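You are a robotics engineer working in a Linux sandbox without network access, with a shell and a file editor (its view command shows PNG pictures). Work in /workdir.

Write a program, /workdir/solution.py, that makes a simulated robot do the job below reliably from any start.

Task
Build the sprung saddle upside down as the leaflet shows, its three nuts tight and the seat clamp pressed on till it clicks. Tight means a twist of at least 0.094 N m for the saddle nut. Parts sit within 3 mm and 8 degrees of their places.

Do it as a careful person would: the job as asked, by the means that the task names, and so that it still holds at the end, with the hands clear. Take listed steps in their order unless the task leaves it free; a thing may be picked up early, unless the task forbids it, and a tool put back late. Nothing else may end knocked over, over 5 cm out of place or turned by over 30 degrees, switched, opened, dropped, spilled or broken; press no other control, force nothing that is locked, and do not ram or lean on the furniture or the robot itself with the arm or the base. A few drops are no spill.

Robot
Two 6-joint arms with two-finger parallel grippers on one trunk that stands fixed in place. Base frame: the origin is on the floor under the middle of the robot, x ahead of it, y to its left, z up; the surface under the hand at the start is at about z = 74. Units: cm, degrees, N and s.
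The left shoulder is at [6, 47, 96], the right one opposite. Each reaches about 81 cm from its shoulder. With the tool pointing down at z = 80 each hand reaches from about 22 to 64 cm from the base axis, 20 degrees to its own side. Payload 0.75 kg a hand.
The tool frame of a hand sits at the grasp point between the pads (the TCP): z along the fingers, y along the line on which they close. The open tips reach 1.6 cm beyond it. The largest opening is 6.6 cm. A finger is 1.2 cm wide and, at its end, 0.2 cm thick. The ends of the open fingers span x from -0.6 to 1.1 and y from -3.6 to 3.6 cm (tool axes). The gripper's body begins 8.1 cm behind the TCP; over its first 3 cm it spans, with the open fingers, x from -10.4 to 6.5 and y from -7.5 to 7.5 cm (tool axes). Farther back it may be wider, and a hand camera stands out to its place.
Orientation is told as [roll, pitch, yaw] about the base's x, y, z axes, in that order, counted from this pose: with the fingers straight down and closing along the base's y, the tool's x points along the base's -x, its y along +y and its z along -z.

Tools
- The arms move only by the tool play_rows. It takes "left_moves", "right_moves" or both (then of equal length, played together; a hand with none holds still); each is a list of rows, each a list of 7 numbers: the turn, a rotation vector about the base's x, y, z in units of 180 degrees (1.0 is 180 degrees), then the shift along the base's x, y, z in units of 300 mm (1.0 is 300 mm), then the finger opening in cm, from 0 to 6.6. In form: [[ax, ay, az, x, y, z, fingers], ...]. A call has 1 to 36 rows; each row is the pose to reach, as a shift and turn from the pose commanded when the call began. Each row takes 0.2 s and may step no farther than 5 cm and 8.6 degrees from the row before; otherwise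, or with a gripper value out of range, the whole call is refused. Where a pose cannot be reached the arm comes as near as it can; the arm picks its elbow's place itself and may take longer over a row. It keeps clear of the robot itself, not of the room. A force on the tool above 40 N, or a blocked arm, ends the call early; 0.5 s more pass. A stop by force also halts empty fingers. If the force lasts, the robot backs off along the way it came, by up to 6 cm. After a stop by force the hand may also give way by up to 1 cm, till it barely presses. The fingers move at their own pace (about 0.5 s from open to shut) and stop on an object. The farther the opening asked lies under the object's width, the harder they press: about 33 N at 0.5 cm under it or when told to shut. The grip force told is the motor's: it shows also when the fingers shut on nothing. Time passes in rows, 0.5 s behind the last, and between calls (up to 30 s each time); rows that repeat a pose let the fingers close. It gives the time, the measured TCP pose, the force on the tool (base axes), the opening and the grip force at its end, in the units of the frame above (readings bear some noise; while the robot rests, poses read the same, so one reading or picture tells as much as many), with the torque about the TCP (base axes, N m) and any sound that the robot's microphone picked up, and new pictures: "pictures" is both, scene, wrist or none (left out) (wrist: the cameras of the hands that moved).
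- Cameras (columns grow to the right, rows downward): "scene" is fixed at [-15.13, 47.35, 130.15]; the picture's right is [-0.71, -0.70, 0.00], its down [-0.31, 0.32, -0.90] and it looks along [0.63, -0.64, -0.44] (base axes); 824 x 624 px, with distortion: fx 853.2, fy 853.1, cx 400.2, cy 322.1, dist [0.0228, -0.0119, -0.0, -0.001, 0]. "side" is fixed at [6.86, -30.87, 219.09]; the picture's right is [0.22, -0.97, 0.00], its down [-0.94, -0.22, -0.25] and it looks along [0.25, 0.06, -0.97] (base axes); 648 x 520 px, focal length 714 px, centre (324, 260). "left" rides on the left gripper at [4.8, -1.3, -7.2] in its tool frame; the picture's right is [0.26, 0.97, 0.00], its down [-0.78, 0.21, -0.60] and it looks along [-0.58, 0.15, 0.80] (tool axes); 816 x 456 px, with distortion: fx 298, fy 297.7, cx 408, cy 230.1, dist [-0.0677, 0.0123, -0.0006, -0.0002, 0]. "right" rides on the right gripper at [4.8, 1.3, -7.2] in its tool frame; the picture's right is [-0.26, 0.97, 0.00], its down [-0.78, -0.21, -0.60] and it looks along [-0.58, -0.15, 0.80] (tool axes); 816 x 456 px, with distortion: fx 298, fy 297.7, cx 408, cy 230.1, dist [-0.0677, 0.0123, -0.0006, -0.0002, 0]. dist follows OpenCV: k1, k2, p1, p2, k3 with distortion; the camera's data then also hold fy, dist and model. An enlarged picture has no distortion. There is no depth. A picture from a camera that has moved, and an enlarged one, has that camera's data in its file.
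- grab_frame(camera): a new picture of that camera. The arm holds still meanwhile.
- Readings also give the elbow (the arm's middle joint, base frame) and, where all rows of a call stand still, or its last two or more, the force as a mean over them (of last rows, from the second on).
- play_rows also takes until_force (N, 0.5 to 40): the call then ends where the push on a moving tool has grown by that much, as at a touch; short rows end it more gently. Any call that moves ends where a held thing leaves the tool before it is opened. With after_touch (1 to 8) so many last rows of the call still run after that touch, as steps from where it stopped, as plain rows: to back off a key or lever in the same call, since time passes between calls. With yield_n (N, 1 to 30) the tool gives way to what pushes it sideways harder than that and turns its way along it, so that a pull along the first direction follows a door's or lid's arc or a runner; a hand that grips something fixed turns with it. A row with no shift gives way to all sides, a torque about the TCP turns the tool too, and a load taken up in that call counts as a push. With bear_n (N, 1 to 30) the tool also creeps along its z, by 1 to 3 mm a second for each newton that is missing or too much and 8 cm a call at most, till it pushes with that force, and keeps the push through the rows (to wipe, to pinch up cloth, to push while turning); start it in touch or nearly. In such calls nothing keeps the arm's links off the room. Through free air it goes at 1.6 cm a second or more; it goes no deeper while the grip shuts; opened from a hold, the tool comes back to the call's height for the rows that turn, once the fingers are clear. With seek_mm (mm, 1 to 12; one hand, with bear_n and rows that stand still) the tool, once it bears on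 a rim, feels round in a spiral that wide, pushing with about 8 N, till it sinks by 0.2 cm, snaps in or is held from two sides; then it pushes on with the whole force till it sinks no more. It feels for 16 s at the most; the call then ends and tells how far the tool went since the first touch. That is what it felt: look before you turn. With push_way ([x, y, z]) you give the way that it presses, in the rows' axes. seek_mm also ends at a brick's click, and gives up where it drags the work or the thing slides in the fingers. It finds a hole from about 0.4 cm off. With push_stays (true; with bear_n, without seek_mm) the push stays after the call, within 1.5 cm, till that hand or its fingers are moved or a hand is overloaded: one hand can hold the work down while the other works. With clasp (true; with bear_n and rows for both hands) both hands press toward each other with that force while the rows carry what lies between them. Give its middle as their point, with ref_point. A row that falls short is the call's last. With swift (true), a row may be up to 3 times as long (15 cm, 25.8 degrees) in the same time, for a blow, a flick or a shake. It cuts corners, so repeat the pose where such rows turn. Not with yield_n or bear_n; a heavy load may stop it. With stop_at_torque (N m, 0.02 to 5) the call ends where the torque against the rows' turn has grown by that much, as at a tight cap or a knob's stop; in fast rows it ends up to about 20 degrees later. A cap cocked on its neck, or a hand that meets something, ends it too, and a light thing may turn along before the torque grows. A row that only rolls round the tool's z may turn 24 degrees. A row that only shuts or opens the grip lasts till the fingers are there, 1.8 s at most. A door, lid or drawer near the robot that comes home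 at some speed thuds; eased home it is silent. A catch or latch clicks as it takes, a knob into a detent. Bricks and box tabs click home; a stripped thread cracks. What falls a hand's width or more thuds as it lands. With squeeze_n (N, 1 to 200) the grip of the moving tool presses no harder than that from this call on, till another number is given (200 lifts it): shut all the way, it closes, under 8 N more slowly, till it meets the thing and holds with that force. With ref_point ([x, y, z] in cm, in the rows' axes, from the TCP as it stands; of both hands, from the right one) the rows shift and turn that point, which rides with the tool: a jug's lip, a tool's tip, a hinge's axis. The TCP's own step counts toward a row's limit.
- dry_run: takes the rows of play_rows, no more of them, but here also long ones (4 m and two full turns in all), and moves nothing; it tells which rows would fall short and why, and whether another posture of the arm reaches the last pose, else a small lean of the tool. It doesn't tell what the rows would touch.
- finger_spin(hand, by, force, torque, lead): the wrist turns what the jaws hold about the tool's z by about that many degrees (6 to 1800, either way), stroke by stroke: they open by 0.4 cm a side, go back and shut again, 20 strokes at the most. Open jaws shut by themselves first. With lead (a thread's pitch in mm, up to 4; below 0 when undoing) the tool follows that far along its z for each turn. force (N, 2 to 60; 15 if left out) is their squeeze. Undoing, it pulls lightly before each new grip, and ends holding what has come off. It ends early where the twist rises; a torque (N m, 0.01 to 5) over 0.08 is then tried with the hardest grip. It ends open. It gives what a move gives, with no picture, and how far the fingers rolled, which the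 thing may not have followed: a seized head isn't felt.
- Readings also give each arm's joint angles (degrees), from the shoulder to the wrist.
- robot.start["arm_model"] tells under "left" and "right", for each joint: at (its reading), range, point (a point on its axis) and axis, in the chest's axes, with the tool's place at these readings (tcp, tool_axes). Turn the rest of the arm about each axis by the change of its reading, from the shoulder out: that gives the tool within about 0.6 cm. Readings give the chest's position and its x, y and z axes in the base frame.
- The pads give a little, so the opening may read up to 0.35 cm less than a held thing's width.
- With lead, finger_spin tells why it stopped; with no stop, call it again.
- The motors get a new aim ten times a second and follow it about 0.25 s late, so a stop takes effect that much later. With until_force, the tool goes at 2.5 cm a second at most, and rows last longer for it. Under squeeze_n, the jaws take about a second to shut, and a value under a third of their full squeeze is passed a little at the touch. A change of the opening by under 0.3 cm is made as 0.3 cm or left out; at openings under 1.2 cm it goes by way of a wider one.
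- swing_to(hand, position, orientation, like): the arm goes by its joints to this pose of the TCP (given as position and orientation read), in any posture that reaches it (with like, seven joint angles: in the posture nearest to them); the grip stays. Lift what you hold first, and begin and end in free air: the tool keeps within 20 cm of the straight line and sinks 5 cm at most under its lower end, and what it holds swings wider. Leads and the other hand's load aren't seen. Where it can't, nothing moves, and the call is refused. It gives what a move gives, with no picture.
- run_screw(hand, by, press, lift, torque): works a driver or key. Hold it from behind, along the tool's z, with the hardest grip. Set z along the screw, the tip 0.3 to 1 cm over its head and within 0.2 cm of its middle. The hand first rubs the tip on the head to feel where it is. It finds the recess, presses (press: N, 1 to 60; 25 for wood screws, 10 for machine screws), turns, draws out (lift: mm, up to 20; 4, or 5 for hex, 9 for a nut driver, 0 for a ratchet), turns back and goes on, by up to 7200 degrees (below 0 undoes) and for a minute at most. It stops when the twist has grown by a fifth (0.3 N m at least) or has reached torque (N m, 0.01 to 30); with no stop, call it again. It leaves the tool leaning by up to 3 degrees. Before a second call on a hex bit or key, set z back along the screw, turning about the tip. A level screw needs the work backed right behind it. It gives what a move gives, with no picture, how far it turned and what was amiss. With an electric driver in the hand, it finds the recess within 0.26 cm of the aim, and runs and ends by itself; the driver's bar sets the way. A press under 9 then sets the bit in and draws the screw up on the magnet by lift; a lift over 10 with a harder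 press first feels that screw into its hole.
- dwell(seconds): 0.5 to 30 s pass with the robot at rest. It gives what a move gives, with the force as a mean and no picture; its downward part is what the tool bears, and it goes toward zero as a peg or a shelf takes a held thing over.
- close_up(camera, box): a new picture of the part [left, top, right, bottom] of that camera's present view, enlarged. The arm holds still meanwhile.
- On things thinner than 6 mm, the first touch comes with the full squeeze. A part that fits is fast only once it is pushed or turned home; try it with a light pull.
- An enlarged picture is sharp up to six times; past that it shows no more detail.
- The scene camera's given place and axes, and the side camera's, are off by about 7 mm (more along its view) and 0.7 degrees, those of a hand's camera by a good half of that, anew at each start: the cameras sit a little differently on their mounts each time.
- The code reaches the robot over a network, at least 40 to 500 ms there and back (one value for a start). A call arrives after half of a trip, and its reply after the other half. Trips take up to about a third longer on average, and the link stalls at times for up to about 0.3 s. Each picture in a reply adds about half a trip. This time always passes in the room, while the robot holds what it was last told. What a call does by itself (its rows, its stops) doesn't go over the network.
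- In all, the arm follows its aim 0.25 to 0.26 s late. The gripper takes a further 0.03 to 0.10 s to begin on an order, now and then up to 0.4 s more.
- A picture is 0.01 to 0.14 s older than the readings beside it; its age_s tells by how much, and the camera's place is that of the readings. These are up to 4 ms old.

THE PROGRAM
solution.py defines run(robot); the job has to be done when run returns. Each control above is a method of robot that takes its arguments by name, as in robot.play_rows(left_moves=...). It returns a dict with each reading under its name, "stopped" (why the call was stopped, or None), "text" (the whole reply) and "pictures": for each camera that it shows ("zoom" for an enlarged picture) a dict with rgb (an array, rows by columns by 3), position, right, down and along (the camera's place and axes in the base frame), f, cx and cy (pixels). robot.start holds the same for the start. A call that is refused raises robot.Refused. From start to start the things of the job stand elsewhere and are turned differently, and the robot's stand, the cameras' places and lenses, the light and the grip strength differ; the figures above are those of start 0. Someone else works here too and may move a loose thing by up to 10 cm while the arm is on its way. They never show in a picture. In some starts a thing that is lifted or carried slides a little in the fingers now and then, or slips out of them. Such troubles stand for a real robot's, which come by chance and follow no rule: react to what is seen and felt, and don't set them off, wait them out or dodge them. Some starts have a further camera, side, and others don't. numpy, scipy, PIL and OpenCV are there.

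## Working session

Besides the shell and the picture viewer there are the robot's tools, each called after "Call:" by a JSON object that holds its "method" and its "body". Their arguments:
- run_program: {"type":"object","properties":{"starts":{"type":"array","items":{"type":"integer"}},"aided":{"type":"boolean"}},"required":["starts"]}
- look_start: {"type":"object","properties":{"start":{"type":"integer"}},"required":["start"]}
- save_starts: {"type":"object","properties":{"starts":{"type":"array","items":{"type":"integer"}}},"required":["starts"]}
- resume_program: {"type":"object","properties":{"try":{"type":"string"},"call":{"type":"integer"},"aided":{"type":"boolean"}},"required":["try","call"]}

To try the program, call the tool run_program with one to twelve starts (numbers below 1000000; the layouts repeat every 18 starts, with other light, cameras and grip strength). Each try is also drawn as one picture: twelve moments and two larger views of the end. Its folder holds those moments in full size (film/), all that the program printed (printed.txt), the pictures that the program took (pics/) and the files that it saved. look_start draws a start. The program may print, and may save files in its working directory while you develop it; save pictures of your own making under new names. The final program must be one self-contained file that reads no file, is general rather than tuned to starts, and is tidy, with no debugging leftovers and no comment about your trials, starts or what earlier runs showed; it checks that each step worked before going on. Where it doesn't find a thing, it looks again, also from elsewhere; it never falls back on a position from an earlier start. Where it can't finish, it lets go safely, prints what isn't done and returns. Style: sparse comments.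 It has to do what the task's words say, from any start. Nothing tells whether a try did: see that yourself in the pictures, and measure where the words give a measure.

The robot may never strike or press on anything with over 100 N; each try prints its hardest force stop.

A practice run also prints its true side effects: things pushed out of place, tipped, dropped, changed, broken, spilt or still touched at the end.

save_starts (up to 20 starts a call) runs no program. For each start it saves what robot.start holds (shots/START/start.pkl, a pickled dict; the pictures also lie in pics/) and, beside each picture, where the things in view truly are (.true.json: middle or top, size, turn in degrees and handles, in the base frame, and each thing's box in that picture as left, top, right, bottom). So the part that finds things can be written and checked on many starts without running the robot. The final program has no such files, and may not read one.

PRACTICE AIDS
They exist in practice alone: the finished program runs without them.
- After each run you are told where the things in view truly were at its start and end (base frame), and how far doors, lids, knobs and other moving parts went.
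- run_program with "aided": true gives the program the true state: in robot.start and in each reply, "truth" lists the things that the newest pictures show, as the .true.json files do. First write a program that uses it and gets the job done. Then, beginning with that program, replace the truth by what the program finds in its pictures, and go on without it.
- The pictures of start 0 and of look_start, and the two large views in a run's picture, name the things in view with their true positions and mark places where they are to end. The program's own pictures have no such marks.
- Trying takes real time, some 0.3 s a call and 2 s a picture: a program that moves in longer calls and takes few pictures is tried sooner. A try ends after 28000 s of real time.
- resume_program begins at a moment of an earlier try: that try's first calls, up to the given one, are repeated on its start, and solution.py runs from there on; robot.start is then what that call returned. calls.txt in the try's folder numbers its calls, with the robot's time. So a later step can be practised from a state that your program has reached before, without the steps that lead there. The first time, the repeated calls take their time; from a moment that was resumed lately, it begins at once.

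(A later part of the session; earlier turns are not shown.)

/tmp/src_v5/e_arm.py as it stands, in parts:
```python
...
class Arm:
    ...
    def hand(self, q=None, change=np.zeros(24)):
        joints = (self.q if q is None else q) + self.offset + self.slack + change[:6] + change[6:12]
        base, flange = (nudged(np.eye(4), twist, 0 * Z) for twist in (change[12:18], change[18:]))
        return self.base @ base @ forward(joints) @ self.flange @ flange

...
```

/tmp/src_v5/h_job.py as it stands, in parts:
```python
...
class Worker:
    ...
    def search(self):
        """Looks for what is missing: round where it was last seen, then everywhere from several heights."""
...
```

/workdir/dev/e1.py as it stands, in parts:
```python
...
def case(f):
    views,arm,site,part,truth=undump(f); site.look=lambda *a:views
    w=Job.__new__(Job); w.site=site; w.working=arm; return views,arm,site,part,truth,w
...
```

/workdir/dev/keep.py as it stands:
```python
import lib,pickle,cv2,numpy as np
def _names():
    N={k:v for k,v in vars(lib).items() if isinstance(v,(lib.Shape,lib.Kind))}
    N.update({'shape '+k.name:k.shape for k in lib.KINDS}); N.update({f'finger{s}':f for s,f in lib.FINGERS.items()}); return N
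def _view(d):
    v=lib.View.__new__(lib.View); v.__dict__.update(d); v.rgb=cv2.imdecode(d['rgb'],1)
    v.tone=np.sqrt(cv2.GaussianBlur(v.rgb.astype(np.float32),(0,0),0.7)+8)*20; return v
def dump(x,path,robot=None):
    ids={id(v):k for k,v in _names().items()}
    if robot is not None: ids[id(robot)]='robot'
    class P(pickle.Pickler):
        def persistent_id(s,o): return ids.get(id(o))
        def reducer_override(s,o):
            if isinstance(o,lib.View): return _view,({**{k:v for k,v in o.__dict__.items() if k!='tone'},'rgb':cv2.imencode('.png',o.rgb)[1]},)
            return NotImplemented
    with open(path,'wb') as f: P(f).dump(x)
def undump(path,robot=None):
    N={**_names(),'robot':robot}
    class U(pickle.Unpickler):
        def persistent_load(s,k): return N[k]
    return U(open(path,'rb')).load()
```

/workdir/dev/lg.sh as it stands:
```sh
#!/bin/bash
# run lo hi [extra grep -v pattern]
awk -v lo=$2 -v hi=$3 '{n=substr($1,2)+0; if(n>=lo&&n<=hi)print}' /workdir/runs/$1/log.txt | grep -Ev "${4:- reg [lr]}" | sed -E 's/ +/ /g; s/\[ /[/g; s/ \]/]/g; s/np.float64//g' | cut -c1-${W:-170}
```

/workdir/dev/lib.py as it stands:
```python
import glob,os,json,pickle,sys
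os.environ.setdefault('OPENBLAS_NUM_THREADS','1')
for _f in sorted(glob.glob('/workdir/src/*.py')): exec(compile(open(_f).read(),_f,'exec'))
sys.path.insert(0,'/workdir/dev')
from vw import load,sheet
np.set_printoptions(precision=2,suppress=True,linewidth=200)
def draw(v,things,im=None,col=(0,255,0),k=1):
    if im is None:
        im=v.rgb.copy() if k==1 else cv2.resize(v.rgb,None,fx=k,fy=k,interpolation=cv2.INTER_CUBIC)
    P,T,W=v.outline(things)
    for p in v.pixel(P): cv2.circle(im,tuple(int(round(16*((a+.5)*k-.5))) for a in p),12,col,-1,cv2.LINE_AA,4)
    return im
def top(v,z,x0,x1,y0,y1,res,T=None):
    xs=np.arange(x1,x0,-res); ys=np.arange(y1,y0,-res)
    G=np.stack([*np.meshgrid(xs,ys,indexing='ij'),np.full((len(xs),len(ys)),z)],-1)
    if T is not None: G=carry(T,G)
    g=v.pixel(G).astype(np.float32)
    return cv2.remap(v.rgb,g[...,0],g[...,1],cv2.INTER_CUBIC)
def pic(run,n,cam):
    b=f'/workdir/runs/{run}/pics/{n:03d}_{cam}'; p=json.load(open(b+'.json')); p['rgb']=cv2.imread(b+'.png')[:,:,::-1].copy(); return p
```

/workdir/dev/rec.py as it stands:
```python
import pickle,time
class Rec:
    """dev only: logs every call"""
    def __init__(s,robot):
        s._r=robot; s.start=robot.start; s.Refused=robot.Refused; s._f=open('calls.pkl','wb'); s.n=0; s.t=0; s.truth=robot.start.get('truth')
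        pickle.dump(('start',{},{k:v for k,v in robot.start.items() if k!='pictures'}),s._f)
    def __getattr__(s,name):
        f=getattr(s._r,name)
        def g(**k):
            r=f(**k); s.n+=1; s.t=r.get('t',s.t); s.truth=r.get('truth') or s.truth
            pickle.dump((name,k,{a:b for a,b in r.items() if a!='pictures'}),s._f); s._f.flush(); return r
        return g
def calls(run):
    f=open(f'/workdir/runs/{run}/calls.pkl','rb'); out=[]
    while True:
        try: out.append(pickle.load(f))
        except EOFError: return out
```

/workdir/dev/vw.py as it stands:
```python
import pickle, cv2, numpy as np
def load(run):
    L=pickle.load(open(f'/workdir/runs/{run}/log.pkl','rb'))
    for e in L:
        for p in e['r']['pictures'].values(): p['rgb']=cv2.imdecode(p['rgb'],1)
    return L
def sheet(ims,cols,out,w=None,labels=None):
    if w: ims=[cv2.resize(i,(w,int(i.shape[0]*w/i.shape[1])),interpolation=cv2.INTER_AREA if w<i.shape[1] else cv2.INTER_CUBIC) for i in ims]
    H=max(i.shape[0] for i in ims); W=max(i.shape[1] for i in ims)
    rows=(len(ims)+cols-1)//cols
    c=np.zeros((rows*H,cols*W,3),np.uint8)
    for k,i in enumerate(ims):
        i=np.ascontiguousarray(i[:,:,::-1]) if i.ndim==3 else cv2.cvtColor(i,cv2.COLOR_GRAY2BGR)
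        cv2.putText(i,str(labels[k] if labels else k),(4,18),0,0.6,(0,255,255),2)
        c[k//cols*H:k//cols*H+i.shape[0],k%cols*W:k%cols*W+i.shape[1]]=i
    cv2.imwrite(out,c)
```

```bash
cd /workdir; W=200 dev/lg.sh 029_start368 1000 1135 | cut -c1-190
```

```text
[1001 1532s] settled 3 [[-0.2, -0.3, 0.1]]
[1004 1546s] stroke 301 twist 0.04 open 1.25
[1009 1552s] nut 0.61 behind 0.1 nut [-8.5 1.23 82.89] yaw 73 tilt 0.0 err [0. -0.07 -0.01] yaw -76.0 tilt 0
[1011 1556s] settled 2 [[0.7, 0.5, -0.3]]
[1014 1569s] stroke 301 twist 0.054 open 1.25
[1019 1576s] nut 0.61 behind 0.6 nut [-8.51 1.14 82.79] yaw 134 tilt 0.0 err [-0.01 -0.06 0.09] yaw -16.0 tilt 0
[1020 1578s] settled 1 [[0.5, 0.2, -0.5]]
[1023 1592s] stroke 301 twist -0.003 open 1.25
[1028 1598s] nut 0.64 behind 0.2 nut [-8.54 1.05 82.68] yaw -107 tilt 0.0 err [-0.04 -0.05 0.08] yaw 44.0 tilt 0
[1029 1600s] settled 1 [[-0.0, -0.3, -0.4]]
[1032 1614s] stroke 301 twist 0.003 open 1.25
[1037 1620s] nut 0.64 behind 0.2 nut [-8.56 0.97 82.57] yaw -46 tilt 0.0 err [-0.06 -0.03 0.07] yaw 104.0 tilt 0
[1038 1623s] settled 1 [[0.3, 0.3, 0.7]]
[1041 1636s] stroke 301 twist 0.04 open 1.25
[1046 1642s] nut 0.7 behind 0.6 nut [-8.62 0.85 82.46] yaw 14 tilt 0.0 err [-0.02 -0.05 0.06] yaw 164.0 tilt 0
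[1048 1646s] settled 2 [[0.7, -0.3, 0.8]]
[1051 1660s] stroke 301 twist 0.057 open 1.25
[1056 1666s] nut 0.67 behind 1.1 nut [-8.52 1.04 82.34] yaw 133 tilt 0.0 err [-0.02 -0.06 0.04] yaw -137.0 tilt 0
[1057 1668s] settled 1 [[-0.7, -0.2, 1.3]]
[1059 1674s] stroke 301 stopped twist 0.019 open 1.25
[1065 1679s] nut 0.76 behind -0.2 nut [-8.46 1.21 82.33] yaw 122 tilt 0.0 err [-0.06 0.01 0.03] yaw 153.0 tilt 0
[1077 1697s] unsettled 12 [[0.1, 1.5, 2.6]]
[1077 1697s] >> the fingers do not get round the nut
[1077 1697s] recover
[1083 1706s] nut 0.78 behind -0.1 nut [-8.48 1.15 82.34] yaw 122 tilt 0.0 err [-0.08 -0.05 0.04] yaw 153.0 tilt 0
[1084 1708s] settled 1 [[0.0, -0.2, 0.7]]
[1086 1712s] stroke 290 stopped twist -0.082 open 1.29
[1092 1717s] nut 0.79 behind -0.9 nut [-8.47 1.26 82.35] yaw 119 tilt 0.0 err [0.03 0.06 0.05] yaw 149.0 tilt 0
[1104 1736s] unsettled 12 [[0.1, 1.1, 2.5]]
[1104 1736s] >> the fingers do not get round the nut
[1104 1736s] recover
[1110 1744s] nut 0.79 behind -0.2 nut [-8.5 1.15 82.33] yaw 179 tilt 0.0 err [-0.1 -0.05 0.03] yaw 149.0 tilt 0
[1111 1747s] settled 1 [[0.2, 0.4, 0.2]]
[1113 1750s] stroke 286 stopped twist -0.075 open 1.29
[1119 1755s] nut 0.78 behind -1.0 nut [-8.48 1.3 82.34] yaw 174 tilt 0.0 err [-0.08 -0. 0.04] yaw 144.0 tilt 0
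[1131 1774s] unsettled 12 [[-0.2, 1.6, 2.2]]
[1131 1774s] >> the fingers do not get round the nut
[1131 1774s] recover
```

```bash
cd /workdir; W=200 dev/lg.sh 029_start373 850 935 | cut -c1-190; cat dev/sh.py; ls runs/029_start368/dbg | tail -12
```

```text
[850 1314s] stroke 301 twist 0.065 open 1.25
[855 1320s] nut 0.74 behind 0.9 nut [-8.69 0.64 82.36] yaw 20 tilt 0.0 err [0.01 -0.06 0.06] yaw 170.0 tilt 0
[858 1324s] settled 3 [[-0.2, 0.1, 0.8]]
[861 1340s] stroke 301 twist 0.116 open 1.35
[866 1346s] nut 0.16 behind 13.7 nut [-8.7 0.64 82.31] yaw 94 tilt 0.0 err [0. -0.06 0.01] yaw 64.0 tilt 0
[867 1348s] settled 1 [[-0.1, 0.4, 1.3]]
[869 1351s] stroke 314 stopped twist -0.011 open 1.29
[875 1356s] nut 0.26 behind 6.5 nut [-8.72 0.63 82.32] yaw 94 tilt 0.0 err [-0.02 -0.07 0.02] yaw 64.0 tilt 0
[887 1374s] unsettled 12 [[0.2, 0.7, 1.5]]
[887 1374s] >> the fingers do not get round the nut
[887 1374s] recover
[893 1384s] nut 0.79 behind -0.2 nut [-8.63 0.79 82.31] yaw 93 tilt 0.0 err [-0.03 -0.11 0.01] yaw 63.0 tilt 0
[905 1402s] unsettled 12 [[0.5, 0.3, 1.6]]
[905 1402s] >> the fingers do not get round the nut
[905 1402s] recover
[911 1407s] nut 0.82 behind 0.1 nut [-8.65 0.71 82.32] yaw 154 tilt 0.0 err [-0.05 -0.09 0.02] yaw 64.0 tilt 0
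[915 1413s] settled 4 [[0.4, 0.8, 1.3]]
[917 1416s] stroke 314 stopped twist 0.011 open 1.27
[923 1421s] nut 0.87 behind 1.9 nut [-8.65 0.71 82.34] yaw -147 tilt 0.0 err [-0.05 -0.09 0.04] yaw 63.0 tilt 0
[925 1424s] settled 2 [[0.4, 0.7, 1.4]]
[929 1430s] trial 0.21 [0.15 0.21 0.21] open 1.21
[933 1433s] nut 0.87 behind 0.3 nut [-8.63 0.79 82.32] yaw -92 tilt 0.0 err [-0.03 -0.01 0.02] yaw 58.0 tilt 0
[933 1433s] >> nut on the nose stud: tightened with 0.18 N m
[933 1433s] >> done: nut on the nose stud
[934 1434s] CHECKPOINT 11 seat clamp cpu 74
import sys,glob,cv2
from vw import sheet
run=sys.argv[1]; lo,hi=int(sys.argv[2]),int(sys.argv[3]); cols=int(sys.argv[4]) if len(sys.argv)>4 else 3; pat=sys.argv[5] if len(sys.argv)>5 else ''
F=[f for f in sorted(glob.glob(f'/workdir/runs/{run}/dbg/*{pat}*.jpg')) if lo<=int(f.split('/')[-1][:4])<=hi]
sheet([cv2.imread(f)[:,:,::-1].copy() for f in F],cols,'/tmp/a.png',w=min(816,1600//cols),labels=[f.split('/')[-1][:4] for f in F])
1110_nut.jpg
1119_nut.jpg
1137_nut.jpg
1146_nut.jpg
1164_nut.jpg
1176_nut.jpg
1194_nut.jpg
1203_nut.jpg
1221_nut.jpg
1221_regfail.jpg
1231_nut.jpg
1249_nut.jpg
```

```bash
cd /workdir/dev; python - <<'EOF'
from e1 import *
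ims=[]
for run,n in (('029_start368','1065'),('029_start368','1083'),('029_start368','1092'),('029_start373','0866'),('029_start373','0875'),('029_start373','0893')):
    views,arm,site,part,truth,w=case(f'/workdir/runs/{run}/cases/{n}_find_nut.pkl')
    fr=[p for p in site.parts if p.kind is FRAME][0]
    im=draw(views[1],[fr.thing]); im=draw(views[1],[part.thing],im,(255,0,255)); ims.append(im)
    h=arm.hand(); print(run,n,'hand y',h[:3,1],'z',h[:3,2],'q',(arm.q/DEG).round(),arm.side)
sheet(ims,2,'/tmp/a.png',w=816)
EOF
```

```text
029_start368 1065 hand y [-0.9   0.44 -0.  ] z [ 0.01  0.01 -1.  ] q [ 43.  30.  89.  -1.  58. -18.] right
029_start368 1083 hand y [ 0.04 -1.   -0.  ] z [ 0.  0. -1.] q [  43.   29.   88.   -2.   61. -137.] right
029_start368 1092 hand y [-0.88  0.48 -0.  ] z [-0.   -0.01 -1.  ] q [ 43.  31.  88.  -2.  60. -16.] right
029_start373 0866 hand y [ 0.35 -0.94  0.02] z [ 0.02 -0.01 -1.  ] q [  50.   29.   90.   -2.   62. -146.] right
029_start373 0875 hand y [-0.47  0.88  0.  ] z [ 0.  0. -1.] q [50. 29. 90. -0. 62. 25.] right
029_start373 0893 hand y [ 0.56 -0.83  0.  ] z [-0. -0. -1.] q [  50.   29.   89.   -0.   63. -161.] right
```

View /tmp/a.png

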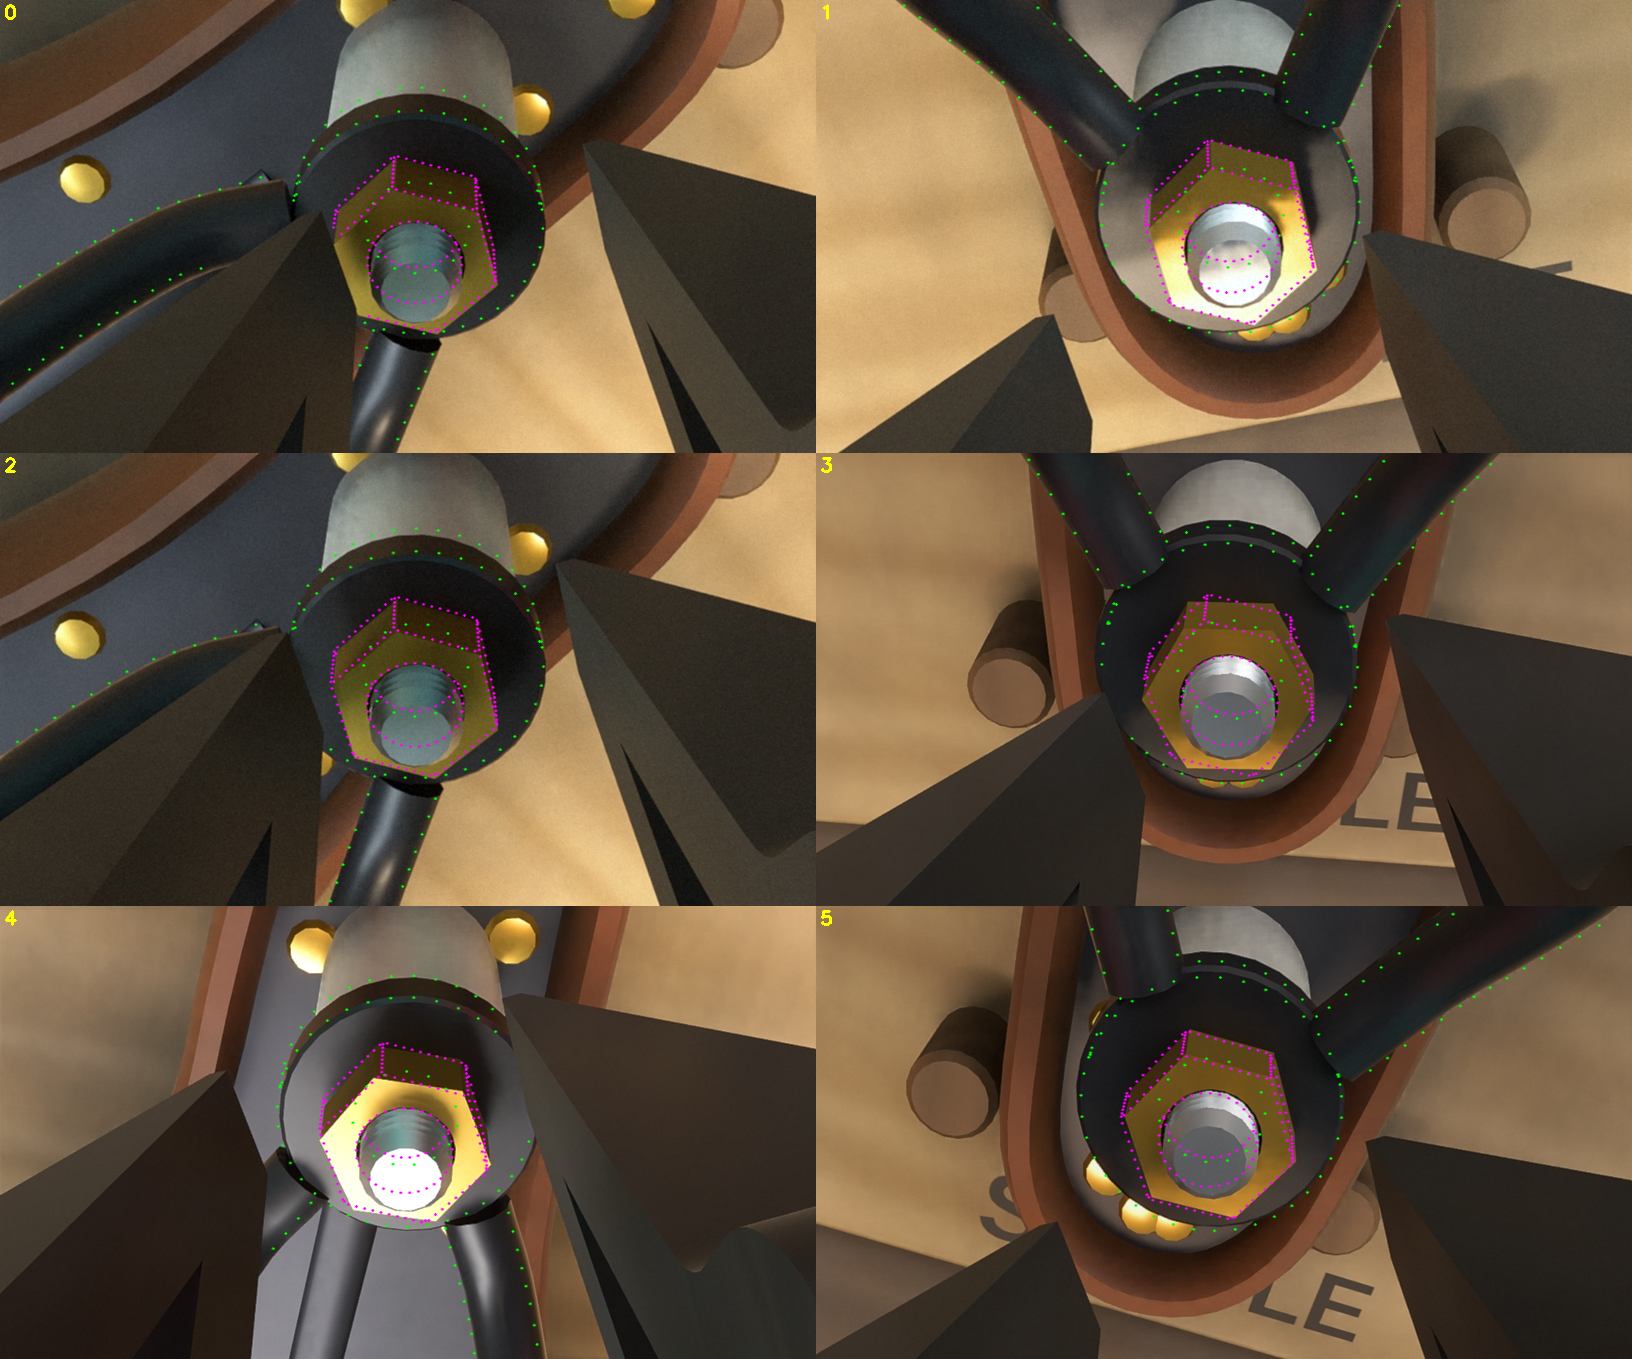

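```bash
cd /workdir; grep -h ">>" runs/029_start368/log.txt | grep -v "done:" | head -5 | cut -c1-150; W=170 dev/lg.sh 029_start368 660 705; echo; W=170 dev/lg.sh 029_start368 895 935; echo; W=170 dev/lg.sh 029_start377 528 580
```

```text
[172 280s] >> the spring is not where it was
[470 685s] >> the right arm stopped in row 6 (right hand): the held thing left the tool; the commanded pose is now the measured one
[546 786s] >> the nut did not go on
[687 1009s] >> the fingers missed the nut
[819 1218s] >> nut on the left stud: tightened with 0.14 N m
[661 965s] stroke 134 twist 0.017 open 1.33
[666 970s] nut 0.88 behind 1.5 nut [7.44 6.49 85.69] yaw -22 tilt 0.0 err [-0.06 -0.01 -0.01] yaw 128.0 tilt 0
[668 974s] settled 2 [[0.2, 0.1, 1.0]]
[670 981s] stroke 121 twist 0.02 open 1.33
[675 985s] nut 0.89 behind 1.3 nut [7.51 6.5 85.64] yaw -82 tilt 0.0 err [0.01 -0. 0.04] yaw 8.0 tilt 0
[677 989s] settled 2 [[-0.2, 0.0, 2.1]]
[679 995s] stroke 121 twist 0.031 open 1.29
[684 1000s] nut 0.88 behind 0.6 nut [7.58 6.54 85.6] yaw 157 tilt 0.0 err [-0.02 0.04 -0.] yaw -113.0 tilt 0
[686 1004s] settled 2 [[0.0, -0.5, -0.7]]
[687 1009s] >> the fingers missed the nut
[687 1009s] recover
[693 1015s] nut 0.84 behind -0.3 nut [7.66 6.56 85.59] yaw -143 tilt 0.0 err [-0.04 0.06 -0.01] yaw -113.0 tilt 0
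[695 1019s] settled 2 [[0.9, 0.2, 2.0]]
[697 1026s] stroke 120 twist 0.05 open 1.29
[702 1030s] nut 0.9 behind 4.7 nut [7.52 6.57 85.55] yaw 162 tilt 0.0 err [0.02 0.07 -0.05] yaw 132.0 tilt 0
[703 1032s] settled 1 [[0.3, 0.7, 1.2]]
[705 1039s] stroke 125 twist 0.025 open 1.29

[895 1351s] settled 2 [[0.3, -0.6, -1.3]]
[898 1362s] stroke 300 twist -0.006 open 1.25
[903 1369s] nut 0.72 behind 0.3 nut [7.23 -5.34 85.56] yaw 178 tilt 0.0 err [0.03 -0.04 0.06] yaw -152.0 tilt 0
[905 1373s] settled 2 [[0.4, 0.2, 0.1]]
[908 1384s] stroke 301 twist 0.019 open 1.25
[913 1390s] nut 0.42 behind 0.2 nut [7.21 -5.34 85.43] yaw -123 tilt 0.0 err [0.01 -0.04 0.03] yaw -93.0 tilt 0
[914 1392s] settled 1 [[-0.3, -0.4, -0.3]]
[917 1406s] stroke 300 twist 0.043 open 1.25
[922 1413s] nut 0.66 behind 0.9 nut [7.19 -5.36 85.33] yaw -62 tilt 0.0 err [-0.01 0.04 0.03] yaw -32.0 tilt 0
[923 1415s] settled 1 [[0.1, -0.7, -1.2]]
[924 1416s] >> the fingers missed the nut
[924 1416s] recover
[930 1422s] nut 0.11 behind 0.1 nut [7.21 -5.36 85.37] yaw -62 tilt 0.0 err [0.01 0.04 0.07] yaw -32.0 tilt 0
[931 1424s] settled 1 [[-0.0, 0.1, -0.3]]
[933 1432s] stroke 301 stopped twist -0.099 open 1.25

[529 768s] nut 0.83 behind 1.7 nut [6.76 6.83 85.7] yaw -136 tilt 0.0 err [-0.04 0.03 -0.] yaw 14.0 tilt 0
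[532 773s] settled 3 [[0.1, 0.7, 1.4]]
[534 779s] stroke 122 twist 0.015 open 1.3
[539 783s] nut 0.85 behind 0.3 nut [6.8 6.86 85.66] yaw 103 tilt 0.0 err [-0. 0.06 -0.04] yaw -107.0 tilt 0
[540 785s] settled 1 [[-0.5, 0.7, 0.7]]
[542 791s] stroke 121 twist 0.055 open 1.31
[547 796s] nut 0.82 behind 1.1 nut [6.7 6.85 85.62] yaw 45 tilt 0.0 err [-0. 0.05 0.02] yaw 135.0 tilt 0
[548 798s] settled 1 [[-0.8, -0.4, -2.1]]
[549 804s] >> the fingers missed the nut
[549 804s] recover
[555 809s] nut 0.81 behind -0.0 nut [6.71 6.86 85.59] yaw 44 tilt 0.0 err [0.01 0.06 -0.01] yaw 134.0 tilt 0
[556 811s] settled 1 [[-0.7, 0.2, -0.4]]
[558 818s] stroke 122 twist 0.021 open 1.3
[563 822s] nut 0.82 behind 1.4 nut [6.7 6.85 85.58] yaw -16 tilt 0.0 err [-0. 0.05 -0.02] yaw 14.0 tilt 0
[564 824s] settled 1 [[0.2, 0.2, -1.8]]
[565 830s] >> the fingers missed the nut
[565 830s] recover
[571 835s] nut 0.8 behind -0.0 nut [6.78 6.85 85.58] yaw -16 tilt 0.0 err [-0.02 0.05 -0.02] yaw 14.0 tilt 0
[572 838s] settled 1 [[0.1, -0.0, -0.2]]
[574 844s] stroke 121 twist 0.003 open 1.28
[579 848s] nut 0.84 behind 0.9 nut [6.82 6.88 85.53] yaw -76 tilt 0.0 err [0.02 0.08 -0.07] yaw -106.0 tilt 0
[580 850s] settled 1 [[-0.4, -0.5, -0.7]]
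```

```bash
cd /workdir/dev; python - <<'EOF'
from rec import calls
for run,ns in (('029_start368',(686,687,688,923,924,925,469,470)),('029_start377',(548,549,550,564,565,566)),('029_start373',(164,165))):
    C=calls(run)
    for n in ns:
        name,k,r=C[n]; side=[a[:-6] for a in k if a.endswith('_moves')]; s=side[0] if side else 'right'
        print(run,n,name,{a:b for a,b in k.items() if 'moves' not in a},len(k.get(s+'_moves',[])),k.get(s+'_moves',[[0]])[-1][-1],'->',r.get('t'),r.get(s+'_opening'),r.get(s+'_finger_force'),r.get(s+'_ft_force'),r.get('stopped'))
EOF
cd ..; W=170 dev/lg.sh 029_start368 455 575
```

```text
029_start368 686 play_rows {} 4 2.3 -> 1003.6 2.3 0.1 [10.7, 7.0, 4.6] None
029_start368 687 play_rows {'squeeze_n': 14} 2 0.0 -> 1009.4 1.64 13.0 [8.0, 5.7, 2.3] None
029_start368 688 play_rows {} 2 2.6399999999999997 -> 1010.7 2.65 0.1 [3.7, 2.5, 0.0] None
029_start368 923 play_rows {} 5 2.3 -> 1415.0 2.26 0.1 [7.3, 2.7, -0.1] None
029_start368 924 play_rows {'squeeze_n': 14} 2 0.0 -> 1416.3 1.91 11.7 [-4.8, -1.8, -0.7] None
029_start368 925 play_rows {} 2 2.91 -> 1417.5 2.89 0.1 [-2.6, -1.6, -1.0] None
029_start368 469 dry_run {} 5 0.0 -> None None None None None
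029_start368 470 play_rows {} 11 0.0 -> 685.2 0.04 0.0 [-0.7, -0.4, 0.4] stopped in row 6 (right hand): the held thing left the tool; the commanded pose is now the measured one
029_start377 548 play_rows {} 5 2.3 -> 797.9 2.3 0.1 [-1.4, -2.1, -1.2] None
029_start377 549 play_rows {'squeeze_n': 14} 2 0.0 -> 803.7 1.64 13.2 [4.7, 4.9, 0.5] None
029_start377 550 play_rows {} 2 2.6399999999999997 -> 804.9 2.65 0.1 [5.2, 5.0, -0.1] None
029_start377 564 play_rows {} 5 2.3 -> 824.3 2.3 0.1 [1.1, 1.8, 0.4] None
029_start377 565 play_rows {'squeeze_n': 14} 2 0.0 -> 830.1 1.64 12.6 [4.5, 5.9, 1.0] None
029_start377 566 play_rows {} 2 2.6399999999999997 -> 831.2 2.65 0.0 [-0.5, -0.4, -1.3] None
029_start373 164 play_rows {} 3 0.0 -> 258.8 3.48 18.8 [1.4, -0.5, 0.9] None
029_start373 165 play_rows {} 7 0.0 -> 261.4 0.0 13.1 [-1.3, 0.4, 0.2] stopped in row 6 (left hand): the held thing left the tool; the commanded pose is now the measured one
[457 665s] pick right washer [-8.17 20. 74.98] yaw -15 tilt 0.1 err [0.03 0. -0.02] yaw -60.0 tilt 0 lean 25 q [53. 52. 67. 14. 36. -31.]
[460 671s] sight 0.51 sight washer [-8.22 19.98 75.01] yaw 3 tilt 0.1 err [-0.02 -0.02 0.01] yaw -60.0 tilt 0
[461 674s] settled 1 [[-0.5, 0.3, 2.9]]
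[462 675s] settled 1 [[0.4, -0.5, 0.1]]
[468 682s] grip 0.5 open 1.83 at [0.98 -0.02 1.66] washer [-7.87 20.07 78.01] yaw 78 tilt 0.5 err [-0.07 0.07 0.01] yaw -59.0 tilt 0
[470 685s] >> the right arm stopped in row 6 (right hand): the held thing left the tool; the commanded pose is now the measured one
[470 685s] recover
[473 689s] survey ['right'] [-12.28 1.58] [13.72 27.58] 99 4
[481 701s] find_parts cpu 1.2 missing [] leaflet (array([31.02, 8.6]), 7)
[481 701s] found washer [-4.28 16.3 75.] yaw -0 tilt 0.0 err [0.02 -0. 0.] yaw 48.0 tilt 0
[481 701s] doubtful 0
[483 701s] pick right washer [-4.28 16.3 75.] yaw -0 tilt 0.0 err [0.02 -0. 0.] yaw 48.0 tilt 0 lean 25 q [47. 52. 68. 17. 37. -39.]
[486 709s] sight 0.4 sight washer [-4.29 16.3 75.] yaw 0 tilt 0.1 err [0.01 -0. 0.] yaw 48.0 tilt 0
[487 712s] settled 1 [[-0.1, -0.3, -0.3]]
[489 715s] settled 2 [[0.1, 0.3, -0.2]]
[495 721s] grip 0.51 open 1.83 at [0.9 -0.01 1.68] washer [-3.94 16.47 78.17] yaw 75 tilt 0.5 err [-0.04 0.07 -0.03] yaw 48.0 tilt 0
[499 725s] grip 0.55 open 1.83 at [0.89 -0.01 1.68] washer [7.85 6.75 88.79] yaw 44 tilt 0.4 err [0.05 0.05 -0.01] yaw 17.0 tilt 0
[499 725s] aim thread [0.29 3.89] [-4.3, -4.0, -0.9]
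[500 728s] settled 1 [[0.1, -0.1, -0.5]]
[502 728s] grip 0.55 open 1.83 at [0.9 -0.01 1.68] washer [7.75 6.7 86.86] yaw 44 tilt 0.4 err [0.05 0.1 -0.04] yaw 17.0 tilt 1
[502 728s] aim thread [0.15 1.96] [-2.1, -2.4, -2.3]
[508 738s] settled 6 [[-0.2, 0.6, 1.5]]
[509 744s] wriggled 0.1 [-1.5 0.4 -2.4]
[511 744s] grip 0.59 open 1.83 at [0.95 0.01 1.57] washer [7.54 6.73 85.52] yaw 44 tilt 1.0 err [-0.06 0.03 0.02] yaw 17.0 tilt 0
[511 744s] aim thread [0.07 0.62] [6.0, 4.2, 0.3]
[515 748s] seat 0.56 off 0.0 washer [7.6 6.69 84.9] yaw -0 tilt 0.8 err [-0. 0.09 -0.] yaw 17.0 tilt 0 saddle [0.38 -0.07] -0.21
[515 748s] >> done: washer on the left stud
[516 750s] CHECKPOINT 8 nut on the left stud cpu 81
[518 750s] pick right nut [-10.6 23.57 76.02] yaw -61 tilt 0.0 err [-0.1 0.07 0.02] yaw -90.0 tilt 0 lean 25 q [59. 54. 63. -1. 37. 2.]
[521 753s] sight 0.65 sight nut [-10.5 23.54 76.02] yaw -60 tilt 0.0 err [-0. 0.04 0.02] yaw -90.0 tilt 0
[522 756s] settled 1 [[-0.9, -0.0, -0.2]]
[524 759s] settled 2 [[0.3, 0.4, -0.6]]
[529 764s] grip 0.62 open 1.25 at [0.73 -0.01 1.3] nut [-10.4 23.63 79.23] yaw 60 tilt 0.4 err [-0. 0.03 0.03] yaw -90.0 tilt 0
[533 768s] grip 0.78 open 1.25 at [0.74 -0.01 1.28] nut [7.72 6.62 88.18] yaw 30 tilt 0.5 err [-0.08 0.02 0.08] yaw -120.0 tilt 0
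[533 768s] aim thread [0.14 2.14] [-0.1, 0.0, 0.2]
[535 772s] settled 2 [[-0.2, -0.1, -0.3]]
[537 772s] grip 0.77 open 1.25 at [0.73 -0.01 1.3] nut [7.78 6.69 87.09] yaw 30 tilt 0.4 err [-0.02 -0.01 0.09] yaw -120.0 tilt 0
[537 772s] aim thread [0.15 1.05] [-0.7, -0.1, -1.6]
[543 781s] unsettled 6 [[-0.2, 1.1, 0.8]]
[544 786s] wriggled 0.1 [0.6 2. 4.7]
[546 786s] grip 0.79 open 1.25 at [0.73 -0.01 1.26] nut [7.88 6.93 86.43] yaw 30 tilt 3.3 err [-0.02 0.03 0.03] yaw -120.0 tilt 3
[546 786s] aim thread [0.41 0.39] [3.8, 2.8, 3.0]
[546 786s] >> the nut did not go on
[546 786s] recover
[550 789s] grip 0.82 open 1.25 at [0.74 -0. 1.25] nut [8.08 7.05 87.79] yaw 30 tilt 3.2 err [-0.02 0.05 0.09] yaw -120.0 tilt 3
[554 792s] grip 0.8 open 1.25 at [0.74 -0.01 1.24] nut [7.84 6.68 88.04] yaw 44 tilt 0.3 err [-0.06 -0.02 0.04] yaw -106.0 tilt 0
[554 792s] aim thread [0.24 2.] [1.8, 1.1, -1.4]
[555 794s] settled 1 [[-0.7, -0.7, -1.2]]
[557 794s] grip 0.8 open 1.25 at [0.74 -0.01 1.24] nut [7.7 6.68 87.04] yaw 44 tilt 0.3 err [-0. -0.02 0.04] yaw -105.0 tilt 0
[557 794s] aim thread [0.1 1.] [-4.3, -3.5, -2.5]
[563 804s] settled 6 [[-0.2, -0.3, 1.1]]
[564 809s] wriggled 0.1 [-1.3 -1.2 1.5]
[566 809s] grip 0.77 open 1.21 at [0.75 -0. 1.23] nut [7.65 6.63 86.09] yaw 44 tilt 0.3 err [0.05 0.03 -0.01] yaw -106.0 tilt 0
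[566 809s] aim thread [0.06 0.05] [-8.7, -6.6, 4.9]
[570 813s] seat 0.74 off 0.05 nut [7.61 6.66 86.08] yaw 44 tilt 0.4 err [0.01 0.06 -0.02] yaw -106.0 tilt 0 saddle [0.31 -0.09] -0.76
[573 816s] nut 0.72 behind 0.1 nut [7.59 6.69 86.13] yaw 104 tilt 0.0 err [-0.01 0.09 0.03] yaw -106.0 tilt 0
```

```bash
cd /workdir/runs; python - <<'EOF'
import glob,re
for kind in ('washer','nut','cushion'):
  rows=[]
  for f in sorted(glob.glob('02[29]_*/log.txt')):
    cur=None
    for l in open(f):
        m=re.search(r'pick (\w+) '+kind+r' \[ *(\S+) +(\S+) +(\S+) *\].*lean (\d+)',l)
        if m: cur=(m[1],float(m[4].rstrip(']')),int(m[5]))
        m=re.search(r'grip (\S+) open (\S+) at \[ *(\S+) +(\S+) +([-\d.]+) *\] '+kind,l)
        if m and cur: rows.append((cur[2],round(cur[1]),cur[0],float(m[3]),float(m[5]),f[:12])); cur=None
  print(kind)
  import itertools,numpy as np
  for k,g in itertools.groupby(sorted(rows),lambda r:r[:2]):
      g=list(g); print('  ',k,len(g),'x',np.round(sorted(r[3] for r in g),2).tolist()[::max(1,len(g)//8)],'z',np.round(sorted(r[4] for r in g),2).tolist()[::max(1,len(g)//8)])
EOF
cd ..; W=170 dev/lg.sh 029_start373 150 200 | grep -v settled;  W=170 dev/lg.sh 029_start370 755 800 | grep -v " settled"
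```

```text
washer
   (0, 76) 1 x [0.44] z [1.19]
   (12, 75) 1 x [0.57] z [1.6]
   (12, 76) 8 x [0.38, 0.41, 0.45, 0.48, 0.5, 0.51, 0.54, 0.64] z [1.13, 1.13, 1.14, 1.2, 1.21, 1.22, 1.25, 1.27]
   (25, 75) 2 x [0.9, 0.98] z [1.66, 1.68]
   (25, 76) 10 x [0.15, 0.4, 0.42, 0.53, 0.55, 0.57, 0.59, 0.6, 0.61, 0.79] z [1.29, 1.31, 1.34, 1.34, 1.37, 1.38, 1.42, 1.43, 1.44, 1.44]
   (35, 76) 9 x [0.37, 0.39, 0.43, 0.46, 0.47, 0.48, 0.53, 0.54, 0.58] z [1.3, 1.38, 1.4, 1.4, 1.42, 1.44, 1.46, 1.46, 1.52]
   (45, 76) 2 x [0.42, 0.65] z [1.36, 1.51]
nut
   (0, 75) 3 x [0.26, 0.27, 0.3] z [1.5, 1.5, 1.57]
   (12, 76) 21 x [0.41, 0.43, 0.45, 0.46, 0.52, 0.54, 0.54, 0.56, 0.56, 0.6, 0.62] z [1.28, 1.32, 1.38, 1.4, 1.44, 1.47, 1.48, 1.5, 1.56, 1.6, 1.72]
   (25, 76) 21 x [0.04, 0.11, 0.46, 0.55, 0.61, 0.63, 0.65, 0.69, 0.71, 0.73, 0.76] z [1.3, 1.38, 1.39, 1.43, 1.45, 1.47, 1.5, 1.54, 1.56, 1.58, 1.65]
   (35, 76) 3 x [0.64, 0.7, 0.71] z [1.32, 1.41, 1.55]
cushion
   (0, 74) 2 x [0.34, 0.41] z [1.55, 1.56]
   (12, 74) 2 x [0.42, 0.54] z [1.58, 1.78]
   (12, 75) 24 x [0.35, 0.45, 0.47, 0.48, 0.5, 0.53, 0.55, 0.62] z [1.65, 1.69, 1.71, 1.74, 1.74, 1.78, 1.8, 1.83]
   (25, 75) 6 x [0.62, 0.66, 0.66, 0.67, 0.72, 0.73] z [1.66, 1.73, 1.75, 1.85, 1.86, 2.02]
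   (35, 74) 3 x [0.1, 0.73, 0.77] z [1.74, 1.8, 1.92]
   (35, 75) 5 x [-0.01, 0.55, 0.68, 0.71, 0.71] z [1.69, 1.72, 1.79, 1.8, 1.88]
[153 243s] seat 0.89 off 0.12 cushion [6.97 7.03 79.02] yaw 1 tilt 2.6 err [-0.03 0.03 0.12] yaw -165.0 tilt 0 saddle [-0.08 0.06] 1.21
[153 243s] >> done: cushion on the left stud
[154 244s] CHECKPOINT 2 spring on the right stud cpu 37
[156 244s] pick left spring [3.32 28.24 77.4] yaw 0 tilt 0.0 err [-0.08 0.04 0.] yaw 7.0 tilt 0 lean 12 q [-36. 39. 84. 2. 49. -7.]
[159 251s] sight 0.83 sight spring [3.48 28.23 77.35] yaw -0 tilt 0.1 err [0.08 0.03 -0.05] yaw 7.0 tilt 0
[165 261s] >> the left arm stopped in row 6 (left hand): the held thing left the tool; the commanded pose is now the measured one
[165 261s] recover
[168 265s] survey ['left'] [-9.28 15.] [16.72 41.] 99 4
[177 284s] find_parts cpu 1.0 missing ['spring'] leaflet (array([29.03, 2.49]), 4)
[177 284s] doubtful 1
[180 287s] sight 0.57 find_parts spring [3.34 28.17 77.4] yaw -0 tilt 0.2 err [-0.06 -0.03 -0.] yaw 6.0 tilt 0
[182 287s] pick left spring [3.34 28.17 77.4] yaw -0 tilt 0.2 err [-0.06 -0.03 -0.] yaw 6.0 tilt 0 lean 12 q [-36. 39. 83. 2. 49. -7.]
[185 294s] sight 0.82 sight spring [3.48 28.18 77.36] yaw -0 tilt 0.1 err [0.08 -0.02 -0.04] yaw 6.0 tilt 0
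[192 302s] grip 0.77 open 3.46 at [0.26 0.04 1.09] spring [3.56 28.19 80.32] yaw -30 tilt 0.1 err [0.06 -0.01 0.02] yaw 6.0 tilt 0
[192 302s] set_down left (array([-12. , 12. , 77.4]), (0.0))
[196 306s] grip 0.76 open 3.46 at [0.26 0.03 1.09] spring [-11.97 12.16 79.73] yaw -60 tilt 0.2 err [0.03 -0.04 0.03] yaw -25.0 tilt 0
[757 1312s] grip 0.56 open 2.82 at [0.48 -0. 1.17] seat clamp [-12.26 -9.77 79.27] yaw 149 tilt 72.1 err [-0.06 0.03 -0.03] yaw 60.0 tilt 73
[761 1320s] grip 0.78 open 2.82 at [0.42 -0.02 1.25] seat clamp [-0.33 1.4 88.15] yaw -0 tilt 1.2 err [0.07 0.1 -0.05] yaw -90.0 tilt 1
[761 1320s] aim thread [0.32 2.48] [0.0, 0.2, -1.5]
[766 1326s] grip 0.77 open 2.82 at [0.42 -0.02 1.25] seat clamp [-0.49 1.12 87.2] yaw -0 tilt 0.2 err [0.01 0.02 -0.1] yaw -90.0 tilt 0
[766 1326s] aim thread [0.04 1.49] [3.3, 1.6, -1.0]
[769 1335s] wriggled 0.1 [-0.4 -0.5 2.7]
[771 1335s] grip 0.75 open 2.82 at [0.46 -0.01 1.15] seat clamp [-0.59 1.18 86.36] yaw -0 tilt 3.1 err [0.01 0.08 -0.04] yaw -90.0 tilt 4
[771 1335s] aim thread [0.2 0.73] [-5.3, -3.6, -0.5]
[772 1340s] wriggled 0.18 [0.6 -0.8 5.4]
[774 1340s] grip 0.62 open 2.82 at [0.44 -0.01 1.19] seat clamp [-0.49 1.17 86.27] yaw -1 tilt 2.3 err [0.11 0.07 -0.13] yaw -90.0 tilt 5
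[774 1340s] aim thread [0.11 0.58] [-1.6, -2.8, 3.5]
[775 1346s] wriggled 0.1 [1.4 -1. 6.8]
[777 1346s] grip 0.55 open 2.82 at [0.46 -0.01 1.19] seat clamp [-0.48 1.17 86.26] yaw 0 tilt 4.0 err [0.12 0.07 -0.04] yaw -89.0 tilt 6
[777 1346s] aim thread [0.17 0.57] [-1.1, -2.2, 2.9]
[777 1346s] >> the seat clamp did not go on
[777 1346s] recover
[781 1351s] grip 0.54 open 2.82 at [0.45 -0.02 1.2] seat clamp [-0.54 1.25 88.32] yaw 1 tilt 4.1 err [0.06 0.05 -0.08] yaw -89.0 tilt 7
[785 1354s] grip 0.56 open 2.82 at [0.45 -0.01 1.21] seat clamp [-0.41 1.26 88.11] yaw -0 tilt 0.1 err [0.09 0.06 -0.09] yaw -90.0 tilt 2
[785 1354s] aim thread [0.07 2.4] [3.7, 2.8, 0.1]
[788 1358s] grip 0.56 open 2.82 at [0.51 -0.01 1.17] seat clamp [-0.48 1.25 87.09] yaw -0 tilt 2.6 err [0.02 0.05 -0.01] yaw -90.0 tilt 3
[788 1358s] aim thread [0.14 1.38] [4.4, 3.5, -1.1]
[790 1366s] wriggled 0.1 [1.1 -0.6 2.8]
[792 1366s] grip 0.62 open 2.82 at [0.52 -0.01 1.15] seat clamp [-0.43 1.19 86.29] yaw -0 tilt 5.8 err [-0.03 -0.01 -0.01] yaw -90.0 tilt 6
[792 1366s] aim thread [0.15 0.59] [-1.4, -2.4, 0.9]
[793 1372s] wriggled 0.18 [0.6 -0.2 0.5]
[795 1372s] grip 0.6 open 2.82 at [0.51 -0.02 1.16] seat clamp [-0.44 1.22 85.81] yaw -1 tilt 0.2 err [0.06 0.02 -0.09] yaw -90.0 tilt 0
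[795 1372s] aim thread [0.04 0.1] [2.5, 1.1, 1.0]
[797 1372s] grip 0.59 open 2.82 at [0.5 -0.02 1.18] seat clamp [-0.43 1.22 85.8] yaw -1 tilt 0.3 err [0.07 0.02 -0.1] yaw -90.0 tilt 0
[797 1372s] aim snap [0.04 0.1] [2.5, 1.1, 1.0]
[798 1378s] press 18 [2.8, 1.0, 19.7] None [0.27 1.12 87.51]
[799 1380s] press 22 [2.1, 1.1, 19.4] None [0.24 1.11 87.48]
[800 1382s] press 26 [3.2, 2.4, 19.9] None [0.19 1.09 87.28]
```

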